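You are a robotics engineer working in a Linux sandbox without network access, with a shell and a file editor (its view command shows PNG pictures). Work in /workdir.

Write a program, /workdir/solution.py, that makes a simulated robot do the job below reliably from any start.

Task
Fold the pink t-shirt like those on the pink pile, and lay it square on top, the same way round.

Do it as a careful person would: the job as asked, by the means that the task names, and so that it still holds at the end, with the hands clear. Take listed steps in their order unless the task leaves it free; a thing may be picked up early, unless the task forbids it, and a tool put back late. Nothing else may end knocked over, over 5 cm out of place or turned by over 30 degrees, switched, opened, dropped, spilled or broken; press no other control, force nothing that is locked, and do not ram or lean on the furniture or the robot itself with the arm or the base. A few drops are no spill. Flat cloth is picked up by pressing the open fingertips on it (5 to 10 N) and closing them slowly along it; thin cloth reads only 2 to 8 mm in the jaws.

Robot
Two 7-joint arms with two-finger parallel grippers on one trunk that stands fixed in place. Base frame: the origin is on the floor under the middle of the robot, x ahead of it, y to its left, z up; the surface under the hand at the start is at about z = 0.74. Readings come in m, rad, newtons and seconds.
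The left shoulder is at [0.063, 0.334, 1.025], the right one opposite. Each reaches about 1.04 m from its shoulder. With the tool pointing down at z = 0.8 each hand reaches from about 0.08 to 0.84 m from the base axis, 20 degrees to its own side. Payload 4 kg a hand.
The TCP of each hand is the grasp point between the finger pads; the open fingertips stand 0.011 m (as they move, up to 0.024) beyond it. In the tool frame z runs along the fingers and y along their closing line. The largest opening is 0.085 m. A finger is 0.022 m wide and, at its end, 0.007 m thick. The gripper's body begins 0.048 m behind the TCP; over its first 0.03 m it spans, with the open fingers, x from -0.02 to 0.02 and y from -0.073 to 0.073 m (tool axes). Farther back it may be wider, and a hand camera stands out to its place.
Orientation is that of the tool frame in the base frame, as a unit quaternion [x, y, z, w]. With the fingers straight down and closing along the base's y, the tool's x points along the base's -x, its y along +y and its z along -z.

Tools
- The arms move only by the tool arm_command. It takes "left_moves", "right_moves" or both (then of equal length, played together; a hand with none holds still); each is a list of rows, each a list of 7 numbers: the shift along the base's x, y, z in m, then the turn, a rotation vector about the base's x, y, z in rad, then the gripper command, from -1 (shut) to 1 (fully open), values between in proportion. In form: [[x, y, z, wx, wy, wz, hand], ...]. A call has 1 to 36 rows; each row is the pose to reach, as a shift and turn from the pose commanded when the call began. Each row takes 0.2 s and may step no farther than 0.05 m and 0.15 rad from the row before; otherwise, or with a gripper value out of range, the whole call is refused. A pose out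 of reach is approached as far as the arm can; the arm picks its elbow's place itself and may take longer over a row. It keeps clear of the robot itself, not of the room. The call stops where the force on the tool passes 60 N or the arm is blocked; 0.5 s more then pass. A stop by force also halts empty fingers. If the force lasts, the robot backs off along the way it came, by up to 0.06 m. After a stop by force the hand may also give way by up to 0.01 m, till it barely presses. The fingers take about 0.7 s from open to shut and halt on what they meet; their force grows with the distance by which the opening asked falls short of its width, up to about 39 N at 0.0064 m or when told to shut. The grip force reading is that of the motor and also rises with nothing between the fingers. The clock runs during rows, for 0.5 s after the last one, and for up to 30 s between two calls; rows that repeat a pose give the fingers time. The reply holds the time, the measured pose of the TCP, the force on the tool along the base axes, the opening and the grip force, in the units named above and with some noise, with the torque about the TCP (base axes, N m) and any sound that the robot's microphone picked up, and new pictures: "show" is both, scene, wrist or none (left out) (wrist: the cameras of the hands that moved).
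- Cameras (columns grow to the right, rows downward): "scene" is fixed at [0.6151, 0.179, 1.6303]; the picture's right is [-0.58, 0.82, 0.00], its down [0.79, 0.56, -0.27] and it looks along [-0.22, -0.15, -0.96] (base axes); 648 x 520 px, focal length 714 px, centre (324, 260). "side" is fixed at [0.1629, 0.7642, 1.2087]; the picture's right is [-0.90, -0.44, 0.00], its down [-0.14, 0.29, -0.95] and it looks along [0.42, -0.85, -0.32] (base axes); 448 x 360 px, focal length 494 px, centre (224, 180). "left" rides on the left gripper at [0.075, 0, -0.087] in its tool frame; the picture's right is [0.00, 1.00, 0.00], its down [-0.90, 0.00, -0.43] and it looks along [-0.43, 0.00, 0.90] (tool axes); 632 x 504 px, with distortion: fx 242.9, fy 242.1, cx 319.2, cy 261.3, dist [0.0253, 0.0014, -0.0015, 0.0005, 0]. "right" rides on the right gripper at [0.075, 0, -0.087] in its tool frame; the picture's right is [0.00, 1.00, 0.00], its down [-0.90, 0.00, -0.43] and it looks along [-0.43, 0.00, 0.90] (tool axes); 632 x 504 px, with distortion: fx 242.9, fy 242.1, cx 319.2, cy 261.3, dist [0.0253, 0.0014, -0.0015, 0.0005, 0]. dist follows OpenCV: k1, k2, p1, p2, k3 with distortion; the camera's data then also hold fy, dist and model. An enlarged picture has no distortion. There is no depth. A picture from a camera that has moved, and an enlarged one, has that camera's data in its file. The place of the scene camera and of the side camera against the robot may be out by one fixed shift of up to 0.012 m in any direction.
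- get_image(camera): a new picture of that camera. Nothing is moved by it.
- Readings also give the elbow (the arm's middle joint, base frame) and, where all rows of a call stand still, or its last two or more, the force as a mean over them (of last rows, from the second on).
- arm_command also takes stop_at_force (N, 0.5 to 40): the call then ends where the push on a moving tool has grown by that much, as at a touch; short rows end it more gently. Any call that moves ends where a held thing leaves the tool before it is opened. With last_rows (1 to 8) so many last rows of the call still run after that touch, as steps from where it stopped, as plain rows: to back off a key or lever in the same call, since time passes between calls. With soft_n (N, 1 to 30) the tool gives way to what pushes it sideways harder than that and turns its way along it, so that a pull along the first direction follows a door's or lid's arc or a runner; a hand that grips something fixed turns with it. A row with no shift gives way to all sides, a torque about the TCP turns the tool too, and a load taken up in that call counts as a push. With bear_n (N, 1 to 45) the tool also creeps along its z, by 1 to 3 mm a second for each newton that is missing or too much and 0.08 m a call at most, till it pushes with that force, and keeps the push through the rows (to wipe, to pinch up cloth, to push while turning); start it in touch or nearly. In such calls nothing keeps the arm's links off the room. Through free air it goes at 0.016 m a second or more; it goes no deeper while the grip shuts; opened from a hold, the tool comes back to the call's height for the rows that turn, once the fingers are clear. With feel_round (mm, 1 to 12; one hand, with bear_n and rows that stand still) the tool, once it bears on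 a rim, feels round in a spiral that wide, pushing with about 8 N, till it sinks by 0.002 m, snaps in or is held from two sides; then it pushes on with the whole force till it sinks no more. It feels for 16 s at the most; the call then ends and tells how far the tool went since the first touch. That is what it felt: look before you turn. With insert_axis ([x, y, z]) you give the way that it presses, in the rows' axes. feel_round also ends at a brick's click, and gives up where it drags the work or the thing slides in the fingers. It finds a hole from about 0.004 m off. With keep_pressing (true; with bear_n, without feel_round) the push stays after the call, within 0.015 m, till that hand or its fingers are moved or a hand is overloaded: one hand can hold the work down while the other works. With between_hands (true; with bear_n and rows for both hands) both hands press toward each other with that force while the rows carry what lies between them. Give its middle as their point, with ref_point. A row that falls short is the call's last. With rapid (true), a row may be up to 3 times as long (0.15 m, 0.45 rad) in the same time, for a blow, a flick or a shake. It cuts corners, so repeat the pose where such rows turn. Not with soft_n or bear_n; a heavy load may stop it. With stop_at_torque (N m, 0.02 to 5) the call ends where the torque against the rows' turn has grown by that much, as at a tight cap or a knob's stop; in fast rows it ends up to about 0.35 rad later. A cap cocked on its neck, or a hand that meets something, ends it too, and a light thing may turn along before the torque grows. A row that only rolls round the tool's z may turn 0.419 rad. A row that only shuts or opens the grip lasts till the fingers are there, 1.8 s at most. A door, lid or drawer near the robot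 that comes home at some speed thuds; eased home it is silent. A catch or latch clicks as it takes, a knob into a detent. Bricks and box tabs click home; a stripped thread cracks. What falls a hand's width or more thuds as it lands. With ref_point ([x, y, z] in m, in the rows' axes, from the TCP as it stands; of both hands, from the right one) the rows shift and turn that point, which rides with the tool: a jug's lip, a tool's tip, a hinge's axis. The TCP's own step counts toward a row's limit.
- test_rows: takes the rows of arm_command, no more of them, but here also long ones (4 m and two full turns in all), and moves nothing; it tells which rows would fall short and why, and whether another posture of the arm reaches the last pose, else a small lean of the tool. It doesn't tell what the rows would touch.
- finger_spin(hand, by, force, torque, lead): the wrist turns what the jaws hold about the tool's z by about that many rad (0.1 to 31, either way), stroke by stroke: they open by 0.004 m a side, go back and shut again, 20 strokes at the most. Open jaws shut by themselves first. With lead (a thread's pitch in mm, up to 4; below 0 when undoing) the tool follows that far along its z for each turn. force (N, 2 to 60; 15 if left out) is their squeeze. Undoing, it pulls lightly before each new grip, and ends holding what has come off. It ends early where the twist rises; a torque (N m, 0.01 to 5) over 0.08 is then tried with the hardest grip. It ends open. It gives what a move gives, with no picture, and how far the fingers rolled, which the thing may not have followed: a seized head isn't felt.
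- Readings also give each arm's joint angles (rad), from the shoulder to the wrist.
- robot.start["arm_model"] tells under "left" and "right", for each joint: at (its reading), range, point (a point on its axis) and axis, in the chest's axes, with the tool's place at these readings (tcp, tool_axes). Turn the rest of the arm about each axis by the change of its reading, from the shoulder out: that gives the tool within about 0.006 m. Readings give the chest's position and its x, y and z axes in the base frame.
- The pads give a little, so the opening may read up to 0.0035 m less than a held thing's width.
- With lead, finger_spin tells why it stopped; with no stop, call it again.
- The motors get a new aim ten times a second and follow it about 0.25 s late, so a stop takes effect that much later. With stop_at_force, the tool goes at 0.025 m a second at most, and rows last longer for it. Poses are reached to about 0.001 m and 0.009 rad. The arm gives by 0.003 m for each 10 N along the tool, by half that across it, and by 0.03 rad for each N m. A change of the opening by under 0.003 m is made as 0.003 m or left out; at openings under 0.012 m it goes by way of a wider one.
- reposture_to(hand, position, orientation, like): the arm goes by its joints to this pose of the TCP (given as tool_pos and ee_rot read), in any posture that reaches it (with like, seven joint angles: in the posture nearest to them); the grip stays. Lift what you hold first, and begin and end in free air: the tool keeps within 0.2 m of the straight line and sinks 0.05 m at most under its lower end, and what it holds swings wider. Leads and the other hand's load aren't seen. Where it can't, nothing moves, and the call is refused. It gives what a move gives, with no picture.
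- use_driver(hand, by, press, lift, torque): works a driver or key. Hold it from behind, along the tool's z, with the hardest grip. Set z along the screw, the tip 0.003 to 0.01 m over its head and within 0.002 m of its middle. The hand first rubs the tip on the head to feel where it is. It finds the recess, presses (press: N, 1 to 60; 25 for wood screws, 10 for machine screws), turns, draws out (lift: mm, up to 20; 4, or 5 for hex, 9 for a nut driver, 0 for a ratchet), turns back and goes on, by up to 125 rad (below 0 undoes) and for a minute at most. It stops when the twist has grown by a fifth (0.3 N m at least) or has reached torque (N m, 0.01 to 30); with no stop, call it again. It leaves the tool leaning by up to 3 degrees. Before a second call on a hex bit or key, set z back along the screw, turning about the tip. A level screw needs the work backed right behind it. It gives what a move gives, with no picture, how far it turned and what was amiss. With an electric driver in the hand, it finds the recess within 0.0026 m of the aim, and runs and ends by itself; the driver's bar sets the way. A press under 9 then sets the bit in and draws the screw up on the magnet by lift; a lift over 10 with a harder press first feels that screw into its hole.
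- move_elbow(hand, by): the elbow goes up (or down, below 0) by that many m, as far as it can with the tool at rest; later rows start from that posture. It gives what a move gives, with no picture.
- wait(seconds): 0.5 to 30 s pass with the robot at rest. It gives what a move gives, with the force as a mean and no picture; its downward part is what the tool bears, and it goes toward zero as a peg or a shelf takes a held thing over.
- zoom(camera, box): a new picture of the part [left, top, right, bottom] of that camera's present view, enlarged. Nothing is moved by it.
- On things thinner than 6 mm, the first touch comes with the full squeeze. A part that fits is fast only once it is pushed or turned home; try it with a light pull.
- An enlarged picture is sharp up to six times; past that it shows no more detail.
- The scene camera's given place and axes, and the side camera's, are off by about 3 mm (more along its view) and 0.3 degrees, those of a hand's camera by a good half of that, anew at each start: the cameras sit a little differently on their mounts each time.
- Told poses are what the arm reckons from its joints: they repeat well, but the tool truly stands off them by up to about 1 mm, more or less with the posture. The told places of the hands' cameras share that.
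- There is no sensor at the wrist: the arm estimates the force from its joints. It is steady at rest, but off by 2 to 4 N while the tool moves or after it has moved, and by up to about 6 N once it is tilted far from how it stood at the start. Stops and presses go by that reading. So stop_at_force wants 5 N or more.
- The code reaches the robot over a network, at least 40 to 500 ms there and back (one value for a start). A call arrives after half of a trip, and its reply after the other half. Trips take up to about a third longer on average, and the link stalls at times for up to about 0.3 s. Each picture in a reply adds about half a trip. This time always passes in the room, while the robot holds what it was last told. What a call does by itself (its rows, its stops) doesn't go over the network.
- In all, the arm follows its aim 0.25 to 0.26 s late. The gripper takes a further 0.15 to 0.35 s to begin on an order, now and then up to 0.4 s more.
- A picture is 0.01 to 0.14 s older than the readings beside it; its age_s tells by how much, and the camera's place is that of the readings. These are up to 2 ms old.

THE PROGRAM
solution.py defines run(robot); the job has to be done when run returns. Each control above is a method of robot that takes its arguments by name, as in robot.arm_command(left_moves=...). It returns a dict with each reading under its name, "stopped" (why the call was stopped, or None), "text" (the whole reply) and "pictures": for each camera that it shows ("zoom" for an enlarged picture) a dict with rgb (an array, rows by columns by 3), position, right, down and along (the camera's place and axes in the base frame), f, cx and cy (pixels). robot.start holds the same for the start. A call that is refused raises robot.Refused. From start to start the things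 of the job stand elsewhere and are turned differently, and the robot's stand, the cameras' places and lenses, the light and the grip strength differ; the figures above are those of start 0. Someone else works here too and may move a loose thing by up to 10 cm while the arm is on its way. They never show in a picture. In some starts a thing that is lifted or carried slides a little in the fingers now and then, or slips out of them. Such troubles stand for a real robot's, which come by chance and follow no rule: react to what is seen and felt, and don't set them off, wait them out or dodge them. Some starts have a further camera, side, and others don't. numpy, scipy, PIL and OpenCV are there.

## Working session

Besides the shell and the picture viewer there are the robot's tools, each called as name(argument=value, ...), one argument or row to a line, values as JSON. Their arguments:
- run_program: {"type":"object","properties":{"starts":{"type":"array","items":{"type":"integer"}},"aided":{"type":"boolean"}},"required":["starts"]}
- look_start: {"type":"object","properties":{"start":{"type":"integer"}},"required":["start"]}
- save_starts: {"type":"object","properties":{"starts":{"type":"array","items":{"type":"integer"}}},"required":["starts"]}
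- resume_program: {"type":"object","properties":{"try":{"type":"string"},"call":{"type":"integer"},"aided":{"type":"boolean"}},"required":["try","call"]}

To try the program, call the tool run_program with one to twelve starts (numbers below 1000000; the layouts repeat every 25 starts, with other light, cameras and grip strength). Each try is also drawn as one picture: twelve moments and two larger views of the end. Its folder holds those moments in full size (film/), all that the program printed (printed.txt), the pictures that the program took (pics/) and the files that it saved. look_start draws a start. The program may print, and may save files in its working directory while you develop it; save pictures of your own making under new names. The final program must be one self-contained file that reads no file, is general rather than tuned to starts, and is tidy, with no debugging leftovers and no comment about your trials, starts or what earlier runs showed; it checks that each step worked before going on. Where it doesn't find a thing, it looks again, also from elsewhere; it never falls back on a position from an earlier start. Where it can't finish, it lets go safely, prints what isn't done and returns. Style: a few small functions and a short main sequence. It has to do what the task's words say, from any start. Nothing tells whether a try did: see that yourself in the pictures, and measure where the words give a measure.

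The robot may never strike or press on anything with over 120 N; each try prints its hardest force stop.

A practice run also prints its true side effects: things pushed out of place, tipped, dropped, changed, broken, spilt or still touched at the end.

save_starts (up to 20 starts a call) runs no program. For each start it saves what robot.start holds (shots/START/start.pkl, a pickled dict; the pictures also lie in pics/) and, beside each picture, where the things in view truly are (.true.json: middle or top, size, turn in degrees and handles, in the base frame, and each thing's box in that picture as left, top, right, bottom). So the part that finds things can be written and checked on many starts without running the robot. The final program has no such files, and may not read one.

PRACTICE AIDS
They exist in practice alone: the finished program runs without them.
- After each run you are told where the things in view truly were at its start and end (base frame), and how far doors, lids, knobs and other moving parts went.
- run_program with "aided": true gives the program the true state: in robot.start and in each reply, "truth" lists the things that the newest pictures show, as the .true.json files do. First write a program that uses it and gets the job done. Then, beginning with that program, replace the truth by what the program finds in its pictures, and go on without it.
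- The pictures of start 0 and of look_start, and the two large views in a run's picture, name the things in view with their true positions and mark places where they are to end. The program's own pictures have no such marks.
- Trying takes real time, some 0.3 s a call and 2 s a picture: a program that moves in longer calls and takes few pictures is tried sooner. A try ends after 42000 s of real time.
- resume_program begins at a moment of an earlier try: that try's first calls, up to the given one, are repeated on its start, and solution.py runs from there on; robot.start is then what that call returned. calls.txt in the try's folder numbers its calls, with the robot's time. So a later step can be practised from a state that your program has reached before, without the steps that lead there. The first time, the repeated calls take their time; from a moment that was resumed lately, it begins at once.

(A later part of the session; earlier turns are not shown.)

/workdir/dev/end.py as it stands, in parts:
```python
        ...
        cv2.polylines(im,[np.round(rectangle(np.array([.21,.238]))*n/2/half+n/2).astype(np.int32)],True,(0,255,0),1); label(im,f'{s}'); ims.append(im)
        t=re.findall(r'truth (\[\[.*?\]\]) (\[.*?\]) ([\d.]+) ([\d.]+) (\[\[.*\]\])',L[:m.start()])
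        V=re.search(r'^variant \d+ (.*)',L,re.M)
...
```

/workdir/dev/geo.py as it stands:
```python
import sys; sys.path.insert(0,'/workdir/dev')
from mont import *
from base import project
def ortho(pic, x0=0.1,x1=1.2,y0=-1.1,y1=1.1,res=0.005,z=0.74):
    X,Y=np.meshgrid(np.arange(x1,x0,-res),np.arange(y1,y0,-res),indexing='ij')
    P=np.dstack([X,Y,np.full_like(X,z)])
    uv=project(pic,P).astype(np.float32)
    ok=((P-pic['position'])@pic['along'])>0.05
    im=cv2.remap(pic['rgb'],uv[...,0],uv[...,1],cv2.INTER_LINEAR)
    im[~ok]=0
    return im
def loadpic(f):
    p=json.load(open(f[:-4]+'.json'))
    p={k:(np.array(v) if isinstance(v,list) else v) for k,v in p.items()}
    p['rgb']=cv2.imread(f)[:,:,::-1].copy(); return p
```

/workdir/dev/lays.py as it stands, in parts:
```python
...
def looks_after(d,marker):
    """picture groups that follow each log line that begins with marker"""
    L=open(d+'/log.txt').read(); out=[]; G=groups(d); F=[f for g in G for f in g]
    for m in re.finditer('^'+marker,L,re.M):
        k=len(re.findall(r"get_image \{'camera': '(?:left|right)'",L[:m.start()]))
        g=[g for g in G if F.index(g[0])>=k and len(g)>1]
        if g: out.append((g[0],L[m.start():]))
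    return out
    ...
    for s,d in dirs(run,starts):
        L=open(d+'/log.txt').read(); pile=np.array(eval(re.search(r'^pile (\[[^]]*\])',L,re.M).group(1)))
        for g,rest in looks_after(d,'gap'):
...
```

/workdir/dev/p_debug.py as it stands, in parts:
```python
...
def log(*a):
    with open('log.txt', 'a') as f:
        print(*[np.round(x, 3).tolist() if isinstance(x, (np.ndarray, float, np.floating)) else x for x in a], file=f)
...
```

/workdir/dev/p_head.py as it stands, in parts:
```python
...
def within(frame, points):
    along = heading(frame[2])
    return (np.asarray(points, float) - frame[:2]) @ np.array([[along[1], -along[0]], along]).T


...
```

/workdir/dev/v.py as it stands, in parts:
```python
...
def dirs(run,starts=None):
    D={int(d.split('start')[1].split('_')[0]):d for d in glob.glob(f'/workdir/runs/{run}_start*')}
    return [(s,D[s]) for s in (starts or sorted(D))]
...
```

View /workdir/tmp/b.png

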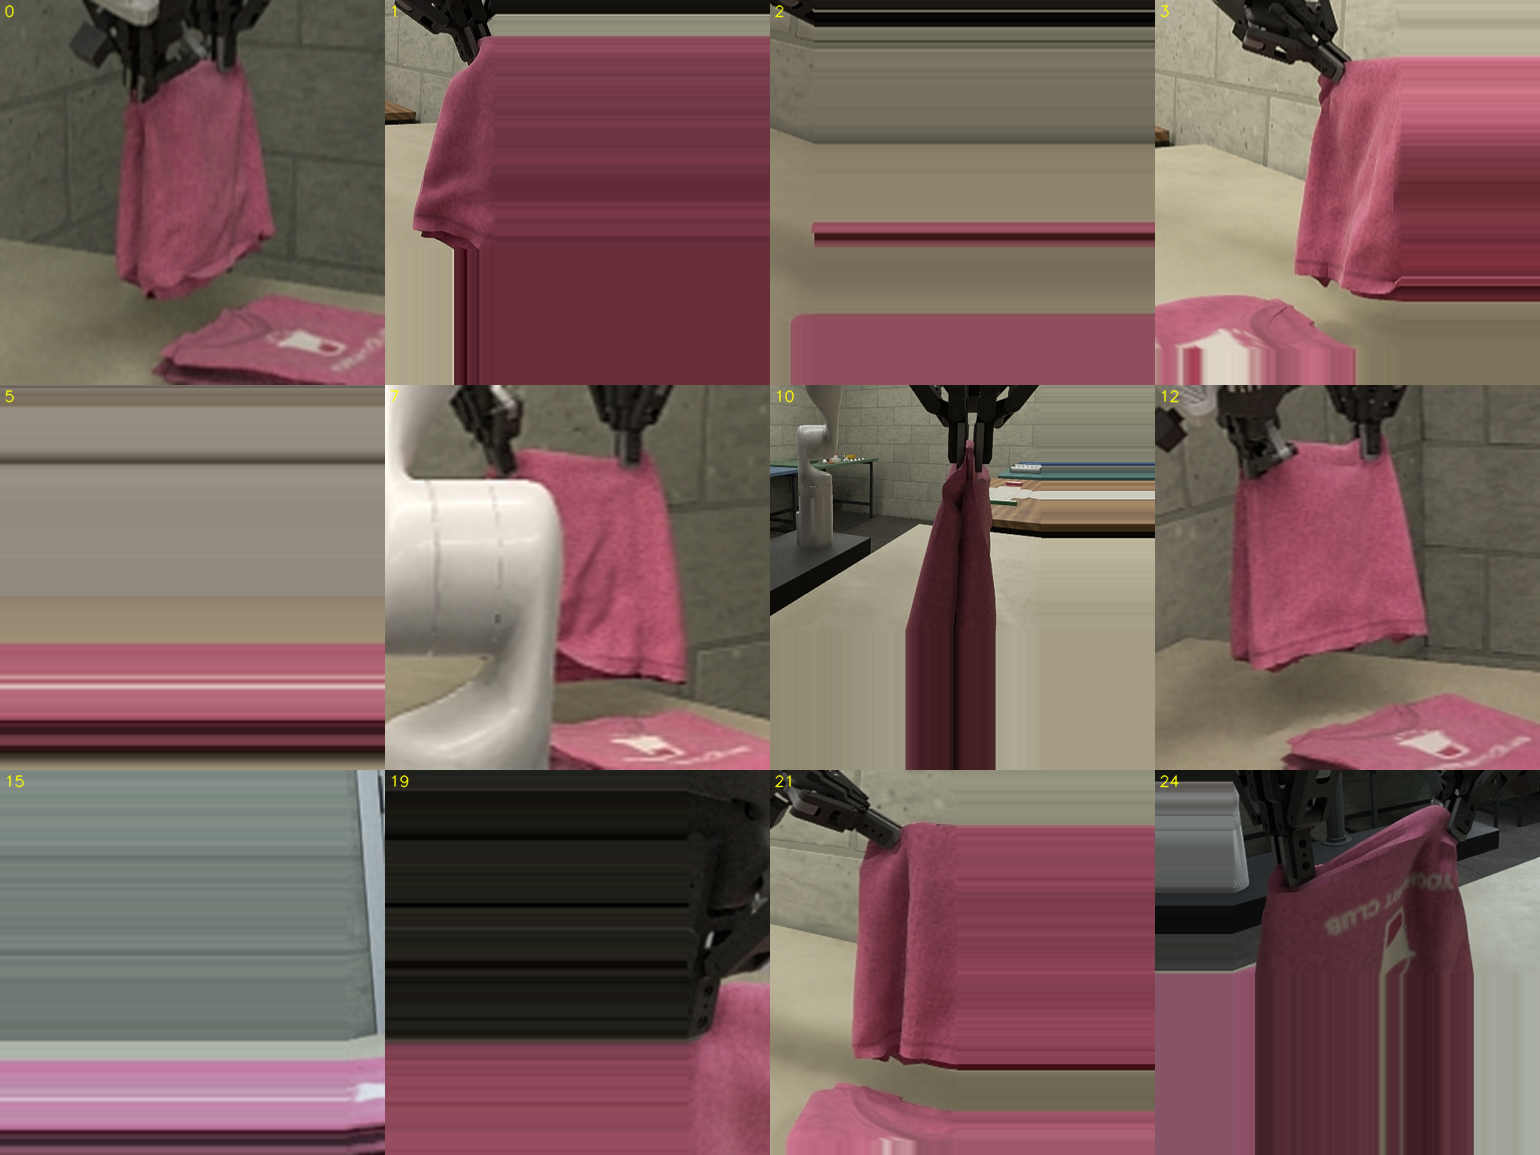

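View /workdir/tmp/a.png

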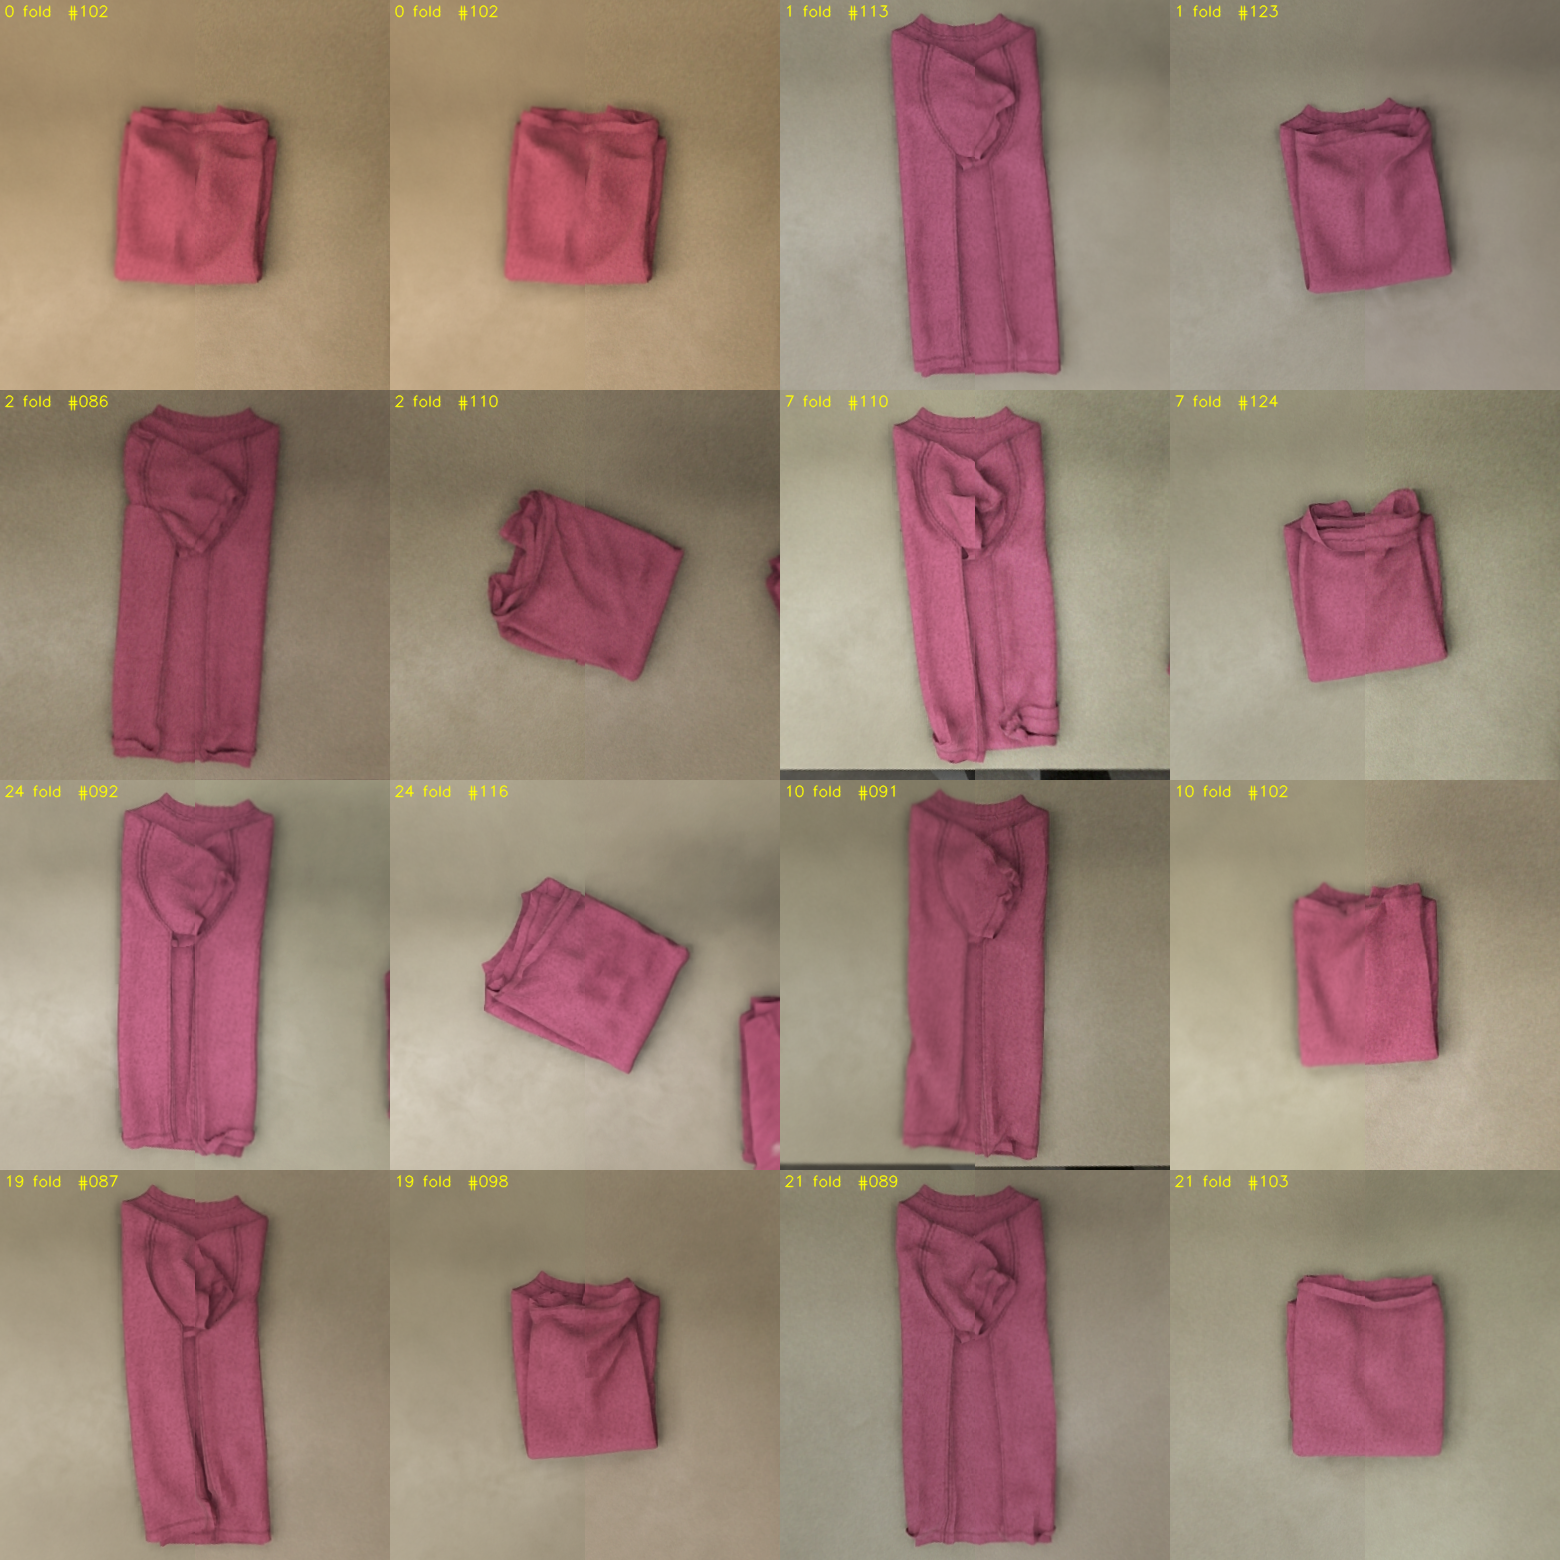

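```bash
cd /workdir && cat > dev/hangtruth.py <<'EOF'
from lays import *
run=sys.argv[1]
pat=r'truth (\[\[.*?\]\]) (\[.*?\]) ([\d.]+) ([\d.]+) (\[\[.*\]\])'
fmt=lambda f,P:' '.join('(%4d %4d %4d)'%(*(within(f,p[:2])*1000),p[2]*1000) for p in P)
for s,d in dirs(run):
    L=open(d+'/log.txt').read(); i=L.find('\nstack')
    if i<0: continue
    f=np.array(eval(re.findall(r'^pile (\[[^]]*\])',L[:i],re.M)[-1])); pk=np.array(eval(re.findall(r'^packet (\[[^]]*\])',L[:i],re.M)[-1]))
    t=re.findall(pat,L[:i])[-1]; g=np.array([pk[0],pk[1],pk[2]])
    print(s,'table',fmt(g,[*eval(t[0]),eval(t[1])]), 'w',re.findall(r'bear_n.*? w([\d.]+).*? w([\d.]+)',L[:i])[-1])
    for t in re.findall(pat,L[i:])[:2]: print('        ',fmt(f,[*eval(t[0]),eval(t[1])]),'|',fmt(f,eval(t[4])))
EOF
python3 dev/hangtruth.py 011
```

```text
0 table ( -28 -118  743) (  42 -111  745) ( -34    1  751) (  22   12  756) (  -3  -95  742) w ('0.0069', '0.0055')
         ( -43  119  810) ( 114  132  816) (   2  123  877) (  30  139  904) (  -9  155  817) | ( 121   97  841) ( 119  166  848) ( -96  157  862) ( -82  104  832)
         ( -42  121  810) ( 115  134  816) (   2  123  877) (  30  139  904) (  -9  155  817) | ( 121   99  841) ( 119  166  848) ( -96  157  862) ( -81  105  831)
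1 table ( -41 -102  746) (  21  -97  744) ( -60  -21  754) (  31   -2  756) (   4 -112  742) w ('0.006', '0.006')
         ( -74   95  833) ( 124  109  829) (  26  134  827) (  17  121  891) (  -4  145  798) | (-107   62  851) ( 128  101  833) ( 113  173  817) (-108  143 1008)
         ( -75   91  833) ( 122  111  829) (  24  127  828) (  16  116  892) (  -2  134  797) | (-109   58  852) ( 128  103  833) ( 113  168  816) (-108  143 1008)
2 table ( -31 -119  744) (  31 -112  751) ( -44    4  755) (  16   11  755) (  -1  -91  742) w ('0.0059', '0.0057')
         ( -65  117  814) ( 120  102  804) (  54  112  852) (  13  137  894) (  -5  148  827) | (-109  104  845) ( 121  100  829) ( 124  190  862) ( -87  182  848)
         ( -65  119  814) ( 119  100  804) (  55  111  853) (  12  139  894) (  -6  151  827) | (-110  105  845) ( 120   99  829) ( 124  190  862) ( -88  182  848)
3 table ( -11 -115  743) (  15 -107  745) ( -25  -24  758) (  22  -18  757) (   0 -106  742) w ('0.0064', '0.0076')
         ( -62  160  785) (  55  154  819) (   0  152  869) (  30  169  864) (  24  186  799) | ( -78  128  810) (  99  128  847) ( 113  169  832) ( -90  193  916)
         ( -62  162  785) (  55  153  819) (   0  151  869) (  29  168  864) (  24  186  799) | ( -78  128  810) (  99  128  847) ( 113  168  832) ( -90  193  916)
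5 table ( -10  -90  744) (  25  -86  744) ( -23   -7  762) (   9   14  756) (  -1 -109  742) w ('0.0072', '0.0063')
         ( -37  128  845) (  82  123  833) (  -6  115  865) (  28  127  902) ( -26  162  807) | ( 100   99  846) (  99  159  880) (-110  156  857) (-118  135  843)
         ( -37  130  844) (  81  127  833) (  -6  117  865) (  28  130  902) ( -27  166  807) | ( 101  104  858) (  99  162  881) (-110  158  857) (-119  137  843)
7 table ( -45  -90  746) (  22 -115  742) ( -34   -7  758) (  36    2  753) (   1 -100  743) w ('0.0064', '0.0053')
         ( -58  147  817) ( 126  108  797) (  41  126  833) (  38  138  905) (  -3  134  812) | ( 108   83  805) ( 137  181  835) ( -89  178  842) ( -90   97  826)
         ( -57  147  816) ( 127  104  798) (  42  122  833) (  38  138  905) (  -3  134  812) | ( 111   79  807) ( 137  178  835) ( -90  179  842) ( -90   97  826)
10 table ( -20 -111  743) (  23  -85  747) ( -66  -16  757) (  17   -9  758) (  -7 -106  742) w ('0.0059', '0.0063')
         ( -49  132  807) (  97  119  821) ( -22  128  843) (  33  135  886) ( -11  155  794) | ( -79   95  821) ( 106   84  837) ( 106  156  820) ( -99  146  833)
         ( -49  130  807) (  97  119  821) ( -23  128  843) (  33  135  886) ( -11  154  794) | ( -80   94  821) ( 105   85  837) ( 106  156  820) ( -98  146  846)
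12 table ( -22 -109  747) (  25  -83  756) ( -67  -10  753) (  38  -11  756) (   5 -101  742) w ('0.0064', '0.0072')
         ( -40  171  824) (  93  161  822) ( -35  175  877) (  53  175  907) (   9  195  817) | ( 106  129  833) ( 111  198  831) ( -89  200  856) ( -89  148  832)
         ( -40  165  824) (  93  157  822) ( -36  171  877) (  53  174  907) (   9  192  817) | ( 113  132  831) ( 110  194  830) ( -90  197  855) ( -91  142  833)
15 table ( -19 -109  744) (  35  -99  744) ( -34  -12  760) (  31   12  750) (  -5 -103  742) w ('0.0065', '0.0068')
         ( -63  144  817) ( 109  116  824) (   7  112  858) (  40  137  894) ( -19  155  820) | (  97   73  845) ( 122  153  840) (-101  193  846) ( -98  111  836)
         ( -63  149  817) ( 109  121  824) (   6  117  857) (  40  140  894) ( -19  161  821) | (  98   77  844) ( 122  158  841) (-102  197  848) ( -97  114  836)
19 table (  -2 -105  745) (  48  -58  753) ( -29    5  757) (  47  -14  754) (   2 -109  742) w ('0.0064', '0.0061')
         (-371  266  758) (-352  171  773) (-365  252  831) (-338  185  811) (-362  235  742) | (-381  134  764) (-320  132  799) (-351  336  772) (-391  318  783)
         (-372  266  758) (-352  171  773) (-366  251  831) (-337  185  811) (-361  235  742) | (-381  134  764) (-319  133  799) (-350  336  772) (-394  317  783)
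21 table ( -32 -114  745) (  43 -119  742) ( -35  -20  757) (  59    2  753) (  11 -105  742) w ('0.005', '0.0068')
         ( -53  129  796) (  88  113  803) ( -26  137  877) (  64  146  890) (  17  158  794) | ( -76   95  870) (  95   76  820) ( 110  153  823) ( -84  157  839)
         ( -53  130  796) (  87  111  803) ( -26  137  877) (  63  145  889) (  16  157  795) | ( -77   97  881) (  93   75  819) ( 110  152  823) ( -86  159  827)
24 table ( -53  -68  750) (  18  -99  744) ( -43  -27  761) (  31    3  760) ( -12 -103  742) w ('0.0074', '0.0051')
         ( -74  155  852) ( 105  139  818) (  29  159  841) (  13  160  905) ( -26  163  822) | (-112  131  886) ( 100  129  822) ( 130  189  848) (-112  185  845)
         ( -73  156  852) ( 105  139  819) (  29  159  841) (  13  160  905) ( -25  162  822) | (-112  132  886) ( 101  129  822) ( 129  189  848) (-111  186  845)
```

```bash
cd /workdir && for d in runs/011_start*; do echo "== $d"; grep -E 'NOTE|STOP|REPOS|setback|^state|^frame|^packet|^swing|^push' $d/log.txt | sed -E 's/\| [lr]:\[([^]]*)\] F[^|N]*/|\1/g' | cut -c1-210; done 2>&1 | head -150
```

```text
== runs/011_start0
state [0.615, -0.032, -2.394] 0.011 0.036 0.0 False
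state [0.636, 0.2, 0.61] 0.004 0.105 0.0 False
state [0.851, 0.102, -0.094] 0.005 0.173 1.0 False
frame [0.849, 0.103, -0.104] 0.005 [0.612, 0.21, -0.096] [0.366, 0.493]
frame [0.846, 0.095, -0.109] 0.004 [0.604, 0.121, -0.107] [0.204, 0.493]
packet [0.744, 0.105, 3.075] [0.209, 0.242] 0.907
swing 1.3 [6.17, 5.252, 5.037, 2.391, 2.477, 4.362]
packet [0.651, 0.048, -1.92] [0.208, 0.236] 0.912
== runs/011_start1
state [0.586, -0.005, -0.544] 0.011 0.036 0.0 False
state [0.637, 0.192, 0.751] 0.004 0.11 0.159 False
state [0.719, 0.006, -0.056] 0.005 0.163 0.671 False
state [0.753, 0.026, 0.005] 0.005 0.177 1.0 False
frame [0.754, 0.068, 0.081] 0.007 [0.497, 0.126, 0.112] [0.358, 0.506]
frame [0.746, 0.046, 0.066] 0.005 [0.509, 0.028, 0.071] [0.199, 0.501]
packet [0.652, 0.038, -2.993] [0.203, 0.255] 0.903
packet [0.653, 0.039, -0.893] [0.204, 0.255] 0.904
== runs/011_start10
state [0.381, -0.037, -2.902] 0.011 0.036 0.0 False
state [0.633, 0.366, 0.765] 0.004 0.11 0.146 False
state [0.747, 0.197, -0.113] 0.006 0.173 1.0 False
frame [0.748, 0.21, -0.057] 0.005 [0.506, 0.307, -0.049] [0.361, 0.499]
frame [0.736, 0.209, -0.022] 0.004 [0.492, 0.213, -0.019] [0.187, 0.5]
packet [0.648, 0.208, -3.1] [0.193, 0.243] 0.918
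swing 1.6 [6.08, 6.03, 6.293, 2.296, 2.294, 3.348]
packet [0.556, 0.121, -1.537] [0.199, 0.247] 0.894
== runs/011_start12
state [0.626, 0.086, -0.614] 0.011 0.036 0.0 False
state [0.632, 0.372, 0.799] 0.005 0.11 0.11 False
state [0.756, 0.165, -0.153] 0.006 0.173 1.0 False
frame [0.757, 0.182, -0.097] 0.005 [0.518, 0.287, -0.081] [0.359, 0.493]
frame [0.745, 0.171, -0.061] 0.003 [0.505, 0.186, -0.068] [0.19, 0.493]
packet [0.648, 0.174, 3.098] [0.192, 0.238] 0.919
swing 1.6 [6.28, 6.393, 6.711, 2.026, 1.959, 3.667]
packet [0.545, 0.096, -1.571] [0.188, 0.234] 0.929
== runs/011_start15
state [0.651, 0.036, -0.611] 0.011 0.035 0.0 False
state [0.651, 0.235, 0.763] 0.004 0.106 0.11 False
state [0.845, 0.044, -0.018] 0.006 0.17 1.0 False
frame [0.843, 0.044, -0.025] 0.005 [0.604, 0.136, -0.039] [0.356, 0.48]
frame [0.837, 0.036, -0.023] 0.003 [0.597, 0.044, -0.035] [0.193, 0.485]
packet [0.739, 0.042, 3.072] [0.195, 0.233] 0.918
swing 1.3 [5.543, 4.928, 4.358, 2.33, 3.262, 5.475]
packet [0.65, -0.007, -1.893] [0.193, 0.237] 0.901
== runs/011_start19
state [0.646, 0.133, -0.706] 0.011 0.036 0.0 False
state [0.626, 0.388, 0.706] 0.004 0.105 0.0 False
state [0.804, 0.259, -0.075] 0.006 0.175 1.0 False
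frame [0.802, 0.268, -0.034] 0.007 [0.56, 0.361, -0.032] [0.364, 0.492]
frame [0.79, 0.258, 0.049] 0.004 [0.558, 0.246, 0.009] [0.195, 0.49]
packet [0.684, 0.25, -3.105] [0.2, 0.25] 0.855
packet [0.679, 0.246, -1.373] [0.199, 0.249] 0.87
#97 t=185.8 real=1360 rows=30 |0.7634, 0.2462, 0.9947|0.624, 0.1931, 0.9757NOTE right hand out of reach, approached as far as the arm can: row 9 (row 9: joint 7 at its end (1 is at the shoulder); short by 0.017
== runs/011_start2
state [0.705, 0.062, -0.205] 0.011 0.036 0.0 False
state [0.645, 0.197, 0.732] 0.005 0.106 0.098 False
state [0.855, 0.065, -0.061] 0.005 0.176 1.0 False
frame [0.849, 0.065, -0.062] 0.004 [0.611, 0.163, -0.062] [0.364, 0.488]
frame [0.842, 0.056, -0.067] 0.004 [0.606, 0.075, -0.073] [0.206, 0.487]
packet [0.75, 0.063, -3.142] [0.212, 0.246] 0.862
swing 1.3 [5.092, 4.826, 4.419, 3.084, 3.897, 5.063]
packet [0.663, 0.003, -1.914] [0.207, 0.242] 0.871
== runs/011_start21
state [0.236, -0.432, 2.304] 0.011 0.037 0.0 False
state [0.61, 0.04, 0.53] 0.005 0.105 0.0 False
state [0.756, -0.091, 0.017] 0.005 0.177 0.988 False
frame [0.753, -0.089, 0.036] 0.006 [0.501, -0.016, 0.073] [0.367, 0.498]
#61 t=122.6 real=952 rows=7 rapid |0.3423, 0.0574, 0.9025|0.5846, 0.0914, 0.8858NOTE left hand out of reach, approached as far as the arm can: row 6 (row 6: the arm would meet the other arm; short by 0.021 m an
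frame [0.749, -0.092, 0.026] 0.006 [0.506, -0.104, 0.034] [0.207, 0.495]
packet [0.647, -0.099, -3.142] [0.212, 0.244] 0.932
swing -1.3 [2.688, 2.208, 2.124, 5.476, 6.037, 5.314]
#83 t=174.7 real=1227 rows=13 rapid |0.5732, 0.0317, 0.9643|0.5802, -0.2225, 0.9596NOTE left hand out of reach, approached as far as the arm can: row 7 (row 7: joint 6, 7 at its end (1 is at the shoulder); shor
#86 t=179.5 real=1230 rows=7 rapid |0.5721, 0.032, 0.9642|0.5739, -0.215, 0.9434NOTE left hand out of reach, approached as far as the arm can: row 1 (row 1: joint 6, 7 at its end (1 is at the shoulder); short b
#88 t=181.4 real=1231 rows=2 |0.5714, 0.0337, 0.9798NOTE left hand out of reach, approached as far as the arm can: row 1 (row 1: joint 6, 7 at its end (1 is at the shoulder); short by 0.009 m and 0.0 rad)
REPOSTURE clock: 196.1
REPOSTURE clock: 201.4
#98 t=223.0 real=1484 rows=8 rapid |0.5568, 0.145, 1.0649|0.525, -0.1509, 1.0305NOTE right hand out of reach, approached as far as the arm can: row 7 (row 7: joint 6, 7 at its end (1 is at the shoulder); short 
#101 t=228.0 real=1487 rows=2 rapid |0.5535, 0.1502, 1.0794|0.5244, -0.1518, 1.0305NOTE right hand out of reach, approached as far as the arm can: row 1 (row 1: joint 6, 7 at its end (1 is at the shoulder); sho
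REPOSTURE clock: 242.2
push 0.18
packet [0.551, -0.038, 1.834] [0.216, 0.236] 0.919
#118 t=266.3 real=1512 rows=8 rapid |0.4523, 0.0544, 0.8521|0.5945, 0.0809, 0.8474NOTE left hand out of reach, approached as far as the arm can: row 8 (row 8: the arm would meet the other arm; short by 0.013 m 
push -0.177
== runs/011_start24
state [0.498, -0.126, -3.076] 0.011 0.035 0.0 False
state [0.705, 0.192, 0.694] 0.005 0.108 0.11 False
state [0.905, 0.052, -0.025] 0.006 0.175 1.0 False
frame [0.902, 0.055, -0.03] 0.005 [0.658, 0.148, -0.039] [0.354, 0.492]
frame [0.895, 0.019, -0.043] 0.005 [0.657, 0.033, -0.063] [0.201, 0.488]
packet [0.797, 0.03, 3.013] [0.204, 0.238] 0.906
swing 1.3 [6.277, 5.411, 5.084, 3.183, 4.215, 6.045]
packet [0.712, -0.014, -2.042] [0.201, 0.241] 0.894
== runs/011_start3
state [0.473, -0.068, -0.147] 0.011 0.036 0.0 False
state [0.632, 0.203, 0.784] 0.004 0.107 0.11 False
state [0.753, -0.028, -0.115] 0.006 0.175 1.0 False
frame [0.749, 0.02, -0.003] 0.007 [0.511, 0.099, -0.022] [0.347, 0.498]
frame [0.749, 0.01, 0.027] 0.008 [0.508, 0.009, -0.014] [0.22, 0.492]
packet [0.656, 0.002, -2.985] [0.227, 0.241] 0.868
swing -1.3 [4.779, 2.96, 2.375, 2.771, 4.443, 4.655]
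packet [0.565, 0.05, 2.026] [0.225, 0.236] 0.882
== runs/011_start5
state [0.419, 0.039, 2.196] 0.011 0.033 0.0 False
state [0.639, 0.309, 0.708] 0.004 0.106 0.0 False
state [0.851, 0.164, -0.084] 0.006 0.175 1.0 False
frame [0.851, 0.167, -0.058] 0.006 [0.609, 0.267, -0.058] [0.365, 0.497]
frame [0.842, 0.166, -0.035] 0.005 [0.606, 0.181, -0.06] [0.208, 0.493]
packet [0.737, 0.173, 3.075] [0.211, 0.246] 0.889
swing 1.6 [13.338, 8.203, 5.871, 2.244, 2.216, 3.324]
packet [0.639, 0.092, -1.697] [0.212, 0.243] 0.879
== runs/011_start7
state [0.534, 0.254, -0.386] 0.011 0.036 0.0 False
state [0.642, 0.302, 0.786] 0.004 0.109 0.0 False
state [0.719, 0.16, -0.074] 0.005 0.161 0.183 False
state [0.735, 0.173, -0.023] 0.005 0.169 0.988 False
frame [0.739, 0.179, 0.023] 0.005 [0.496, 0.258, 0.029] [0.367, 0.472]
frame [0.733, 0.178, 0.096] 0.004 [0.491, 0.157, 0.08] [0.198, 0.487]
packet [0.627, 0.169, -2.98] [0.203, 0.238] 0.904
packet [0.63, 0.167, -1.803] [0.204, 0.234] 0.911
```

```bash
cd /workdir && wc -l dev/p_*.py && cat dev/p_head.py && cat dev/p_var.py && cat dev/p_debug.py && cat dev/build.sh
```

```text
   36 dev/p_debug.py
   74 dev/p_head.py
  242 dev/p_motion.py
  513 dev/p_task.py
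    6 dev/p_var.py
  209 dev/p_vision.py
 1080 total
"""Shake out the pink t-shirt, fold it like those on the pile and lay it on top."""
import contextlib

import cv2
import numpy as np
from scipy import ndimage, optimize
from scipy.spatial.transform import Rotation

HANDS = ('left', 'right')
OTHER = {'left': 'right', 'right': 'left'}
SIDE = {'left': 1.0, 'right': -1.0}
SHOULDER = {h: np.array([0.063, 0.334 * SIDE[h], 1.025]) for h in HANDS}
UPPER_ARM, FOREARM, WRIST_TO_TCP = 0.421, 0.315, 0.31
OPEN, PINCH = 0.085, 0.04
TABLE = 0.74
UP = np.array([0.0, 0.0, 1.0])

# The top view's grid in the base frame.
CELL, ORIGIN, GRID = 0.002, np.array([0.1, -1.1]), (520, 1050)

# Half of the t-shirt's outline: across from its middle, and up from its collar.
PATTERN = np.array([(0, -0.019), (0.03, -0.014), (0.0575, 0), (0.067, -0.01), (0.15, -0.047), (0.21, -0.088),
                    (0.269, -0.136), (0.209, -0.2245), (0.168, -0.205), (0.165, -0.475), (0, -0.475)])
FOLDED = np.array([0.205, 0.232])


class Setback(Exception):
    """A step did not work out; the job goes on from a fresh look."""


def unit(v):
    return np.asarray(v, float) / (np.linalg.norm(v) + 1e-12)


def heading(a):
    return np.array([np.cos(a), np.sin(a)])


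def angle(v):
    return np.arctan2(v[1], v[0])


def wrap(a, period=2 * np.pi):
    return (a + period / 2) % period - period / 2


def placed(frame, points):
    """Points given across and along a frame (x, y, heading), in the base frame."""
    along = heading(frame[2])
    return frame[:2] + np.asarray(points, float) @ np.array([[along[1], -along[0]], along])


def within(frame, points):
    along = heading(frame[2])
    return (np.asarray(points, float) - frame[:2]) @ np.array([[along[1], -along[0]], along]).T


def both_halves(half):
    return np.vstack([half[::-1] * [-1, 1], half])


def spaced(corners, step):
    """Points along a chain of straight lines, and the normals to their left."""
    points, normals = [], []
    for a, b in zip(corners[:-1], corners[1:]):
        count = int(round(np.linalg.norm(b - a) / step))
        points += [a + (b - a) * (k + 0.5) / count for k in range(count)]
        normals += [heading(angle(b - a) + np.pi / 2)] * count
    return np.array(points), np.array(normals)


def rectangle(size):
    return np.array([(-1, 1), (1, 1), (1, -1), (-1, -1), (-1, 1)]) * size / 2

IDS = {0.4891: 0, 0.5042: 1, 0.4931: 2, 0.5338: 3, 0.3743: 4, 0.4823: 5, 0.4836: 6, 0.4319: 7, 0.4306: 8, 0.4651: 9, 0.4804: 10, 0.4671: 11, 0.4195: 12, 0.4987: 13, 0.4521: 14, 0.4237: 15, 0.484: 16, 0.4729: 17, 0.376: 18, 0.4659: 19, 0.4941: 20, 0.5335: 21, 0.4379: 22, 0.5295: 23, 0.4133: 24, 0.4922: 25, 0.5061: 26}
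def variant(k):
    L = [0, 1, 2, 3, 5, 7, 10, 12, 21, 19, 15, 24]
    i = L.index(k) if k in L else 1
    return dict(shoulder=[0.096, 0.091][i // 6], hem=[0.088, 0.08][i // 3 % 2], comb_side=i % 2, comb_half=i % 3 != 0, crease=[0.002, 0.008][i // 2 % 2],
                turn='spin' if i % 4 == 1 else 'hop', bite=[0.008, 0.014][i % 3 == 1], drag=[0.03, 0.06][i % 4 == 3], lay=[0.0, 0.5][i % 4 >= 2])

import time as _time
_T0 = _time.time()
def log(*a):
    with open('log.txt', 'a') as f:
        print(*[np.round(x, 3).tolist() if isinstance(x, (np.ndarray, float, np.floating)) else x for x in a], file=f)
class _Spy:
    def __init__(s, r): s.r, s.start, s.Refused, s.n, s.said = r, r.start, r.Refused, 0, set()
    def __getattr__(s, name):
        def call(**kw):
            m = kw.get('left_moves') or kw.get('right_moves')
            R = getattr(s.r, name)(**kw); s.n += 1
            if name == 'reposture_to': log('REPOSTURE', R['text'][:600])
            if name == 'arm_command':
                rows = len(kw.get('left_moves') or kw.get('right_moves'))
                log(f"#{s.n} t={R['clock']:.1f} real={_time.time()-_T0:.0f} rows={rows}", *[k for k in kw if 'moves' not in k],
                    *[f"| {h[0]}:{R[h+'_tool_pos']} F{R[h+'_force']} w{R[h+'_grip_width']} e{np.round(R[h+'_elbow'],2).tolist()} q7 {R[h+'_joint angles'][6]}" for h in HANDS if h + '_moves' in kw],
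                    'STOP ' + R['stopped'][:130] if R['stopped'] else '', *['NOTE ' + l[:200] for l in R['text'].split('\n') if 'reach' in l or 'sound' in l or 'short' in l or 'slip' in l or 'slid' in l])
            else:
                log(f"#{s.n} {name} {kw}")
                for t in R.get('truth') or []:
                    if 't-shirt' in t.get('name', ''):
                        line = [t['own_corners'], t['neck'], t['lies_open'], t['top_z'], t['corners']] if 'own_corners' in t else [t.get('centre'), t.get('yaw')]
                        if str(line) not in s.said:
                            s.said.add(str(line)); log('   truth', *line)
            return R
        return call
def snap(robot):
    for camera in ('side', 'scene'):
        if camera in robot.start['pictures'] and hasattr(robot.r, 'zoom'): robot.get_image(camera=camera)
_run = run
def run(robot):
    global V
    k = IDS.get(robot.start['left_tool_pos'][0], 0)
    V = variant(k); log('variant', k, V)
    _run(_Spy(robot))
cd /workdir; cat dev/p_head.py dev/p_vision.py dev/p_motion.py dev/p_task.py dev/p_debug.py dev/p_var.py > solution.py
```

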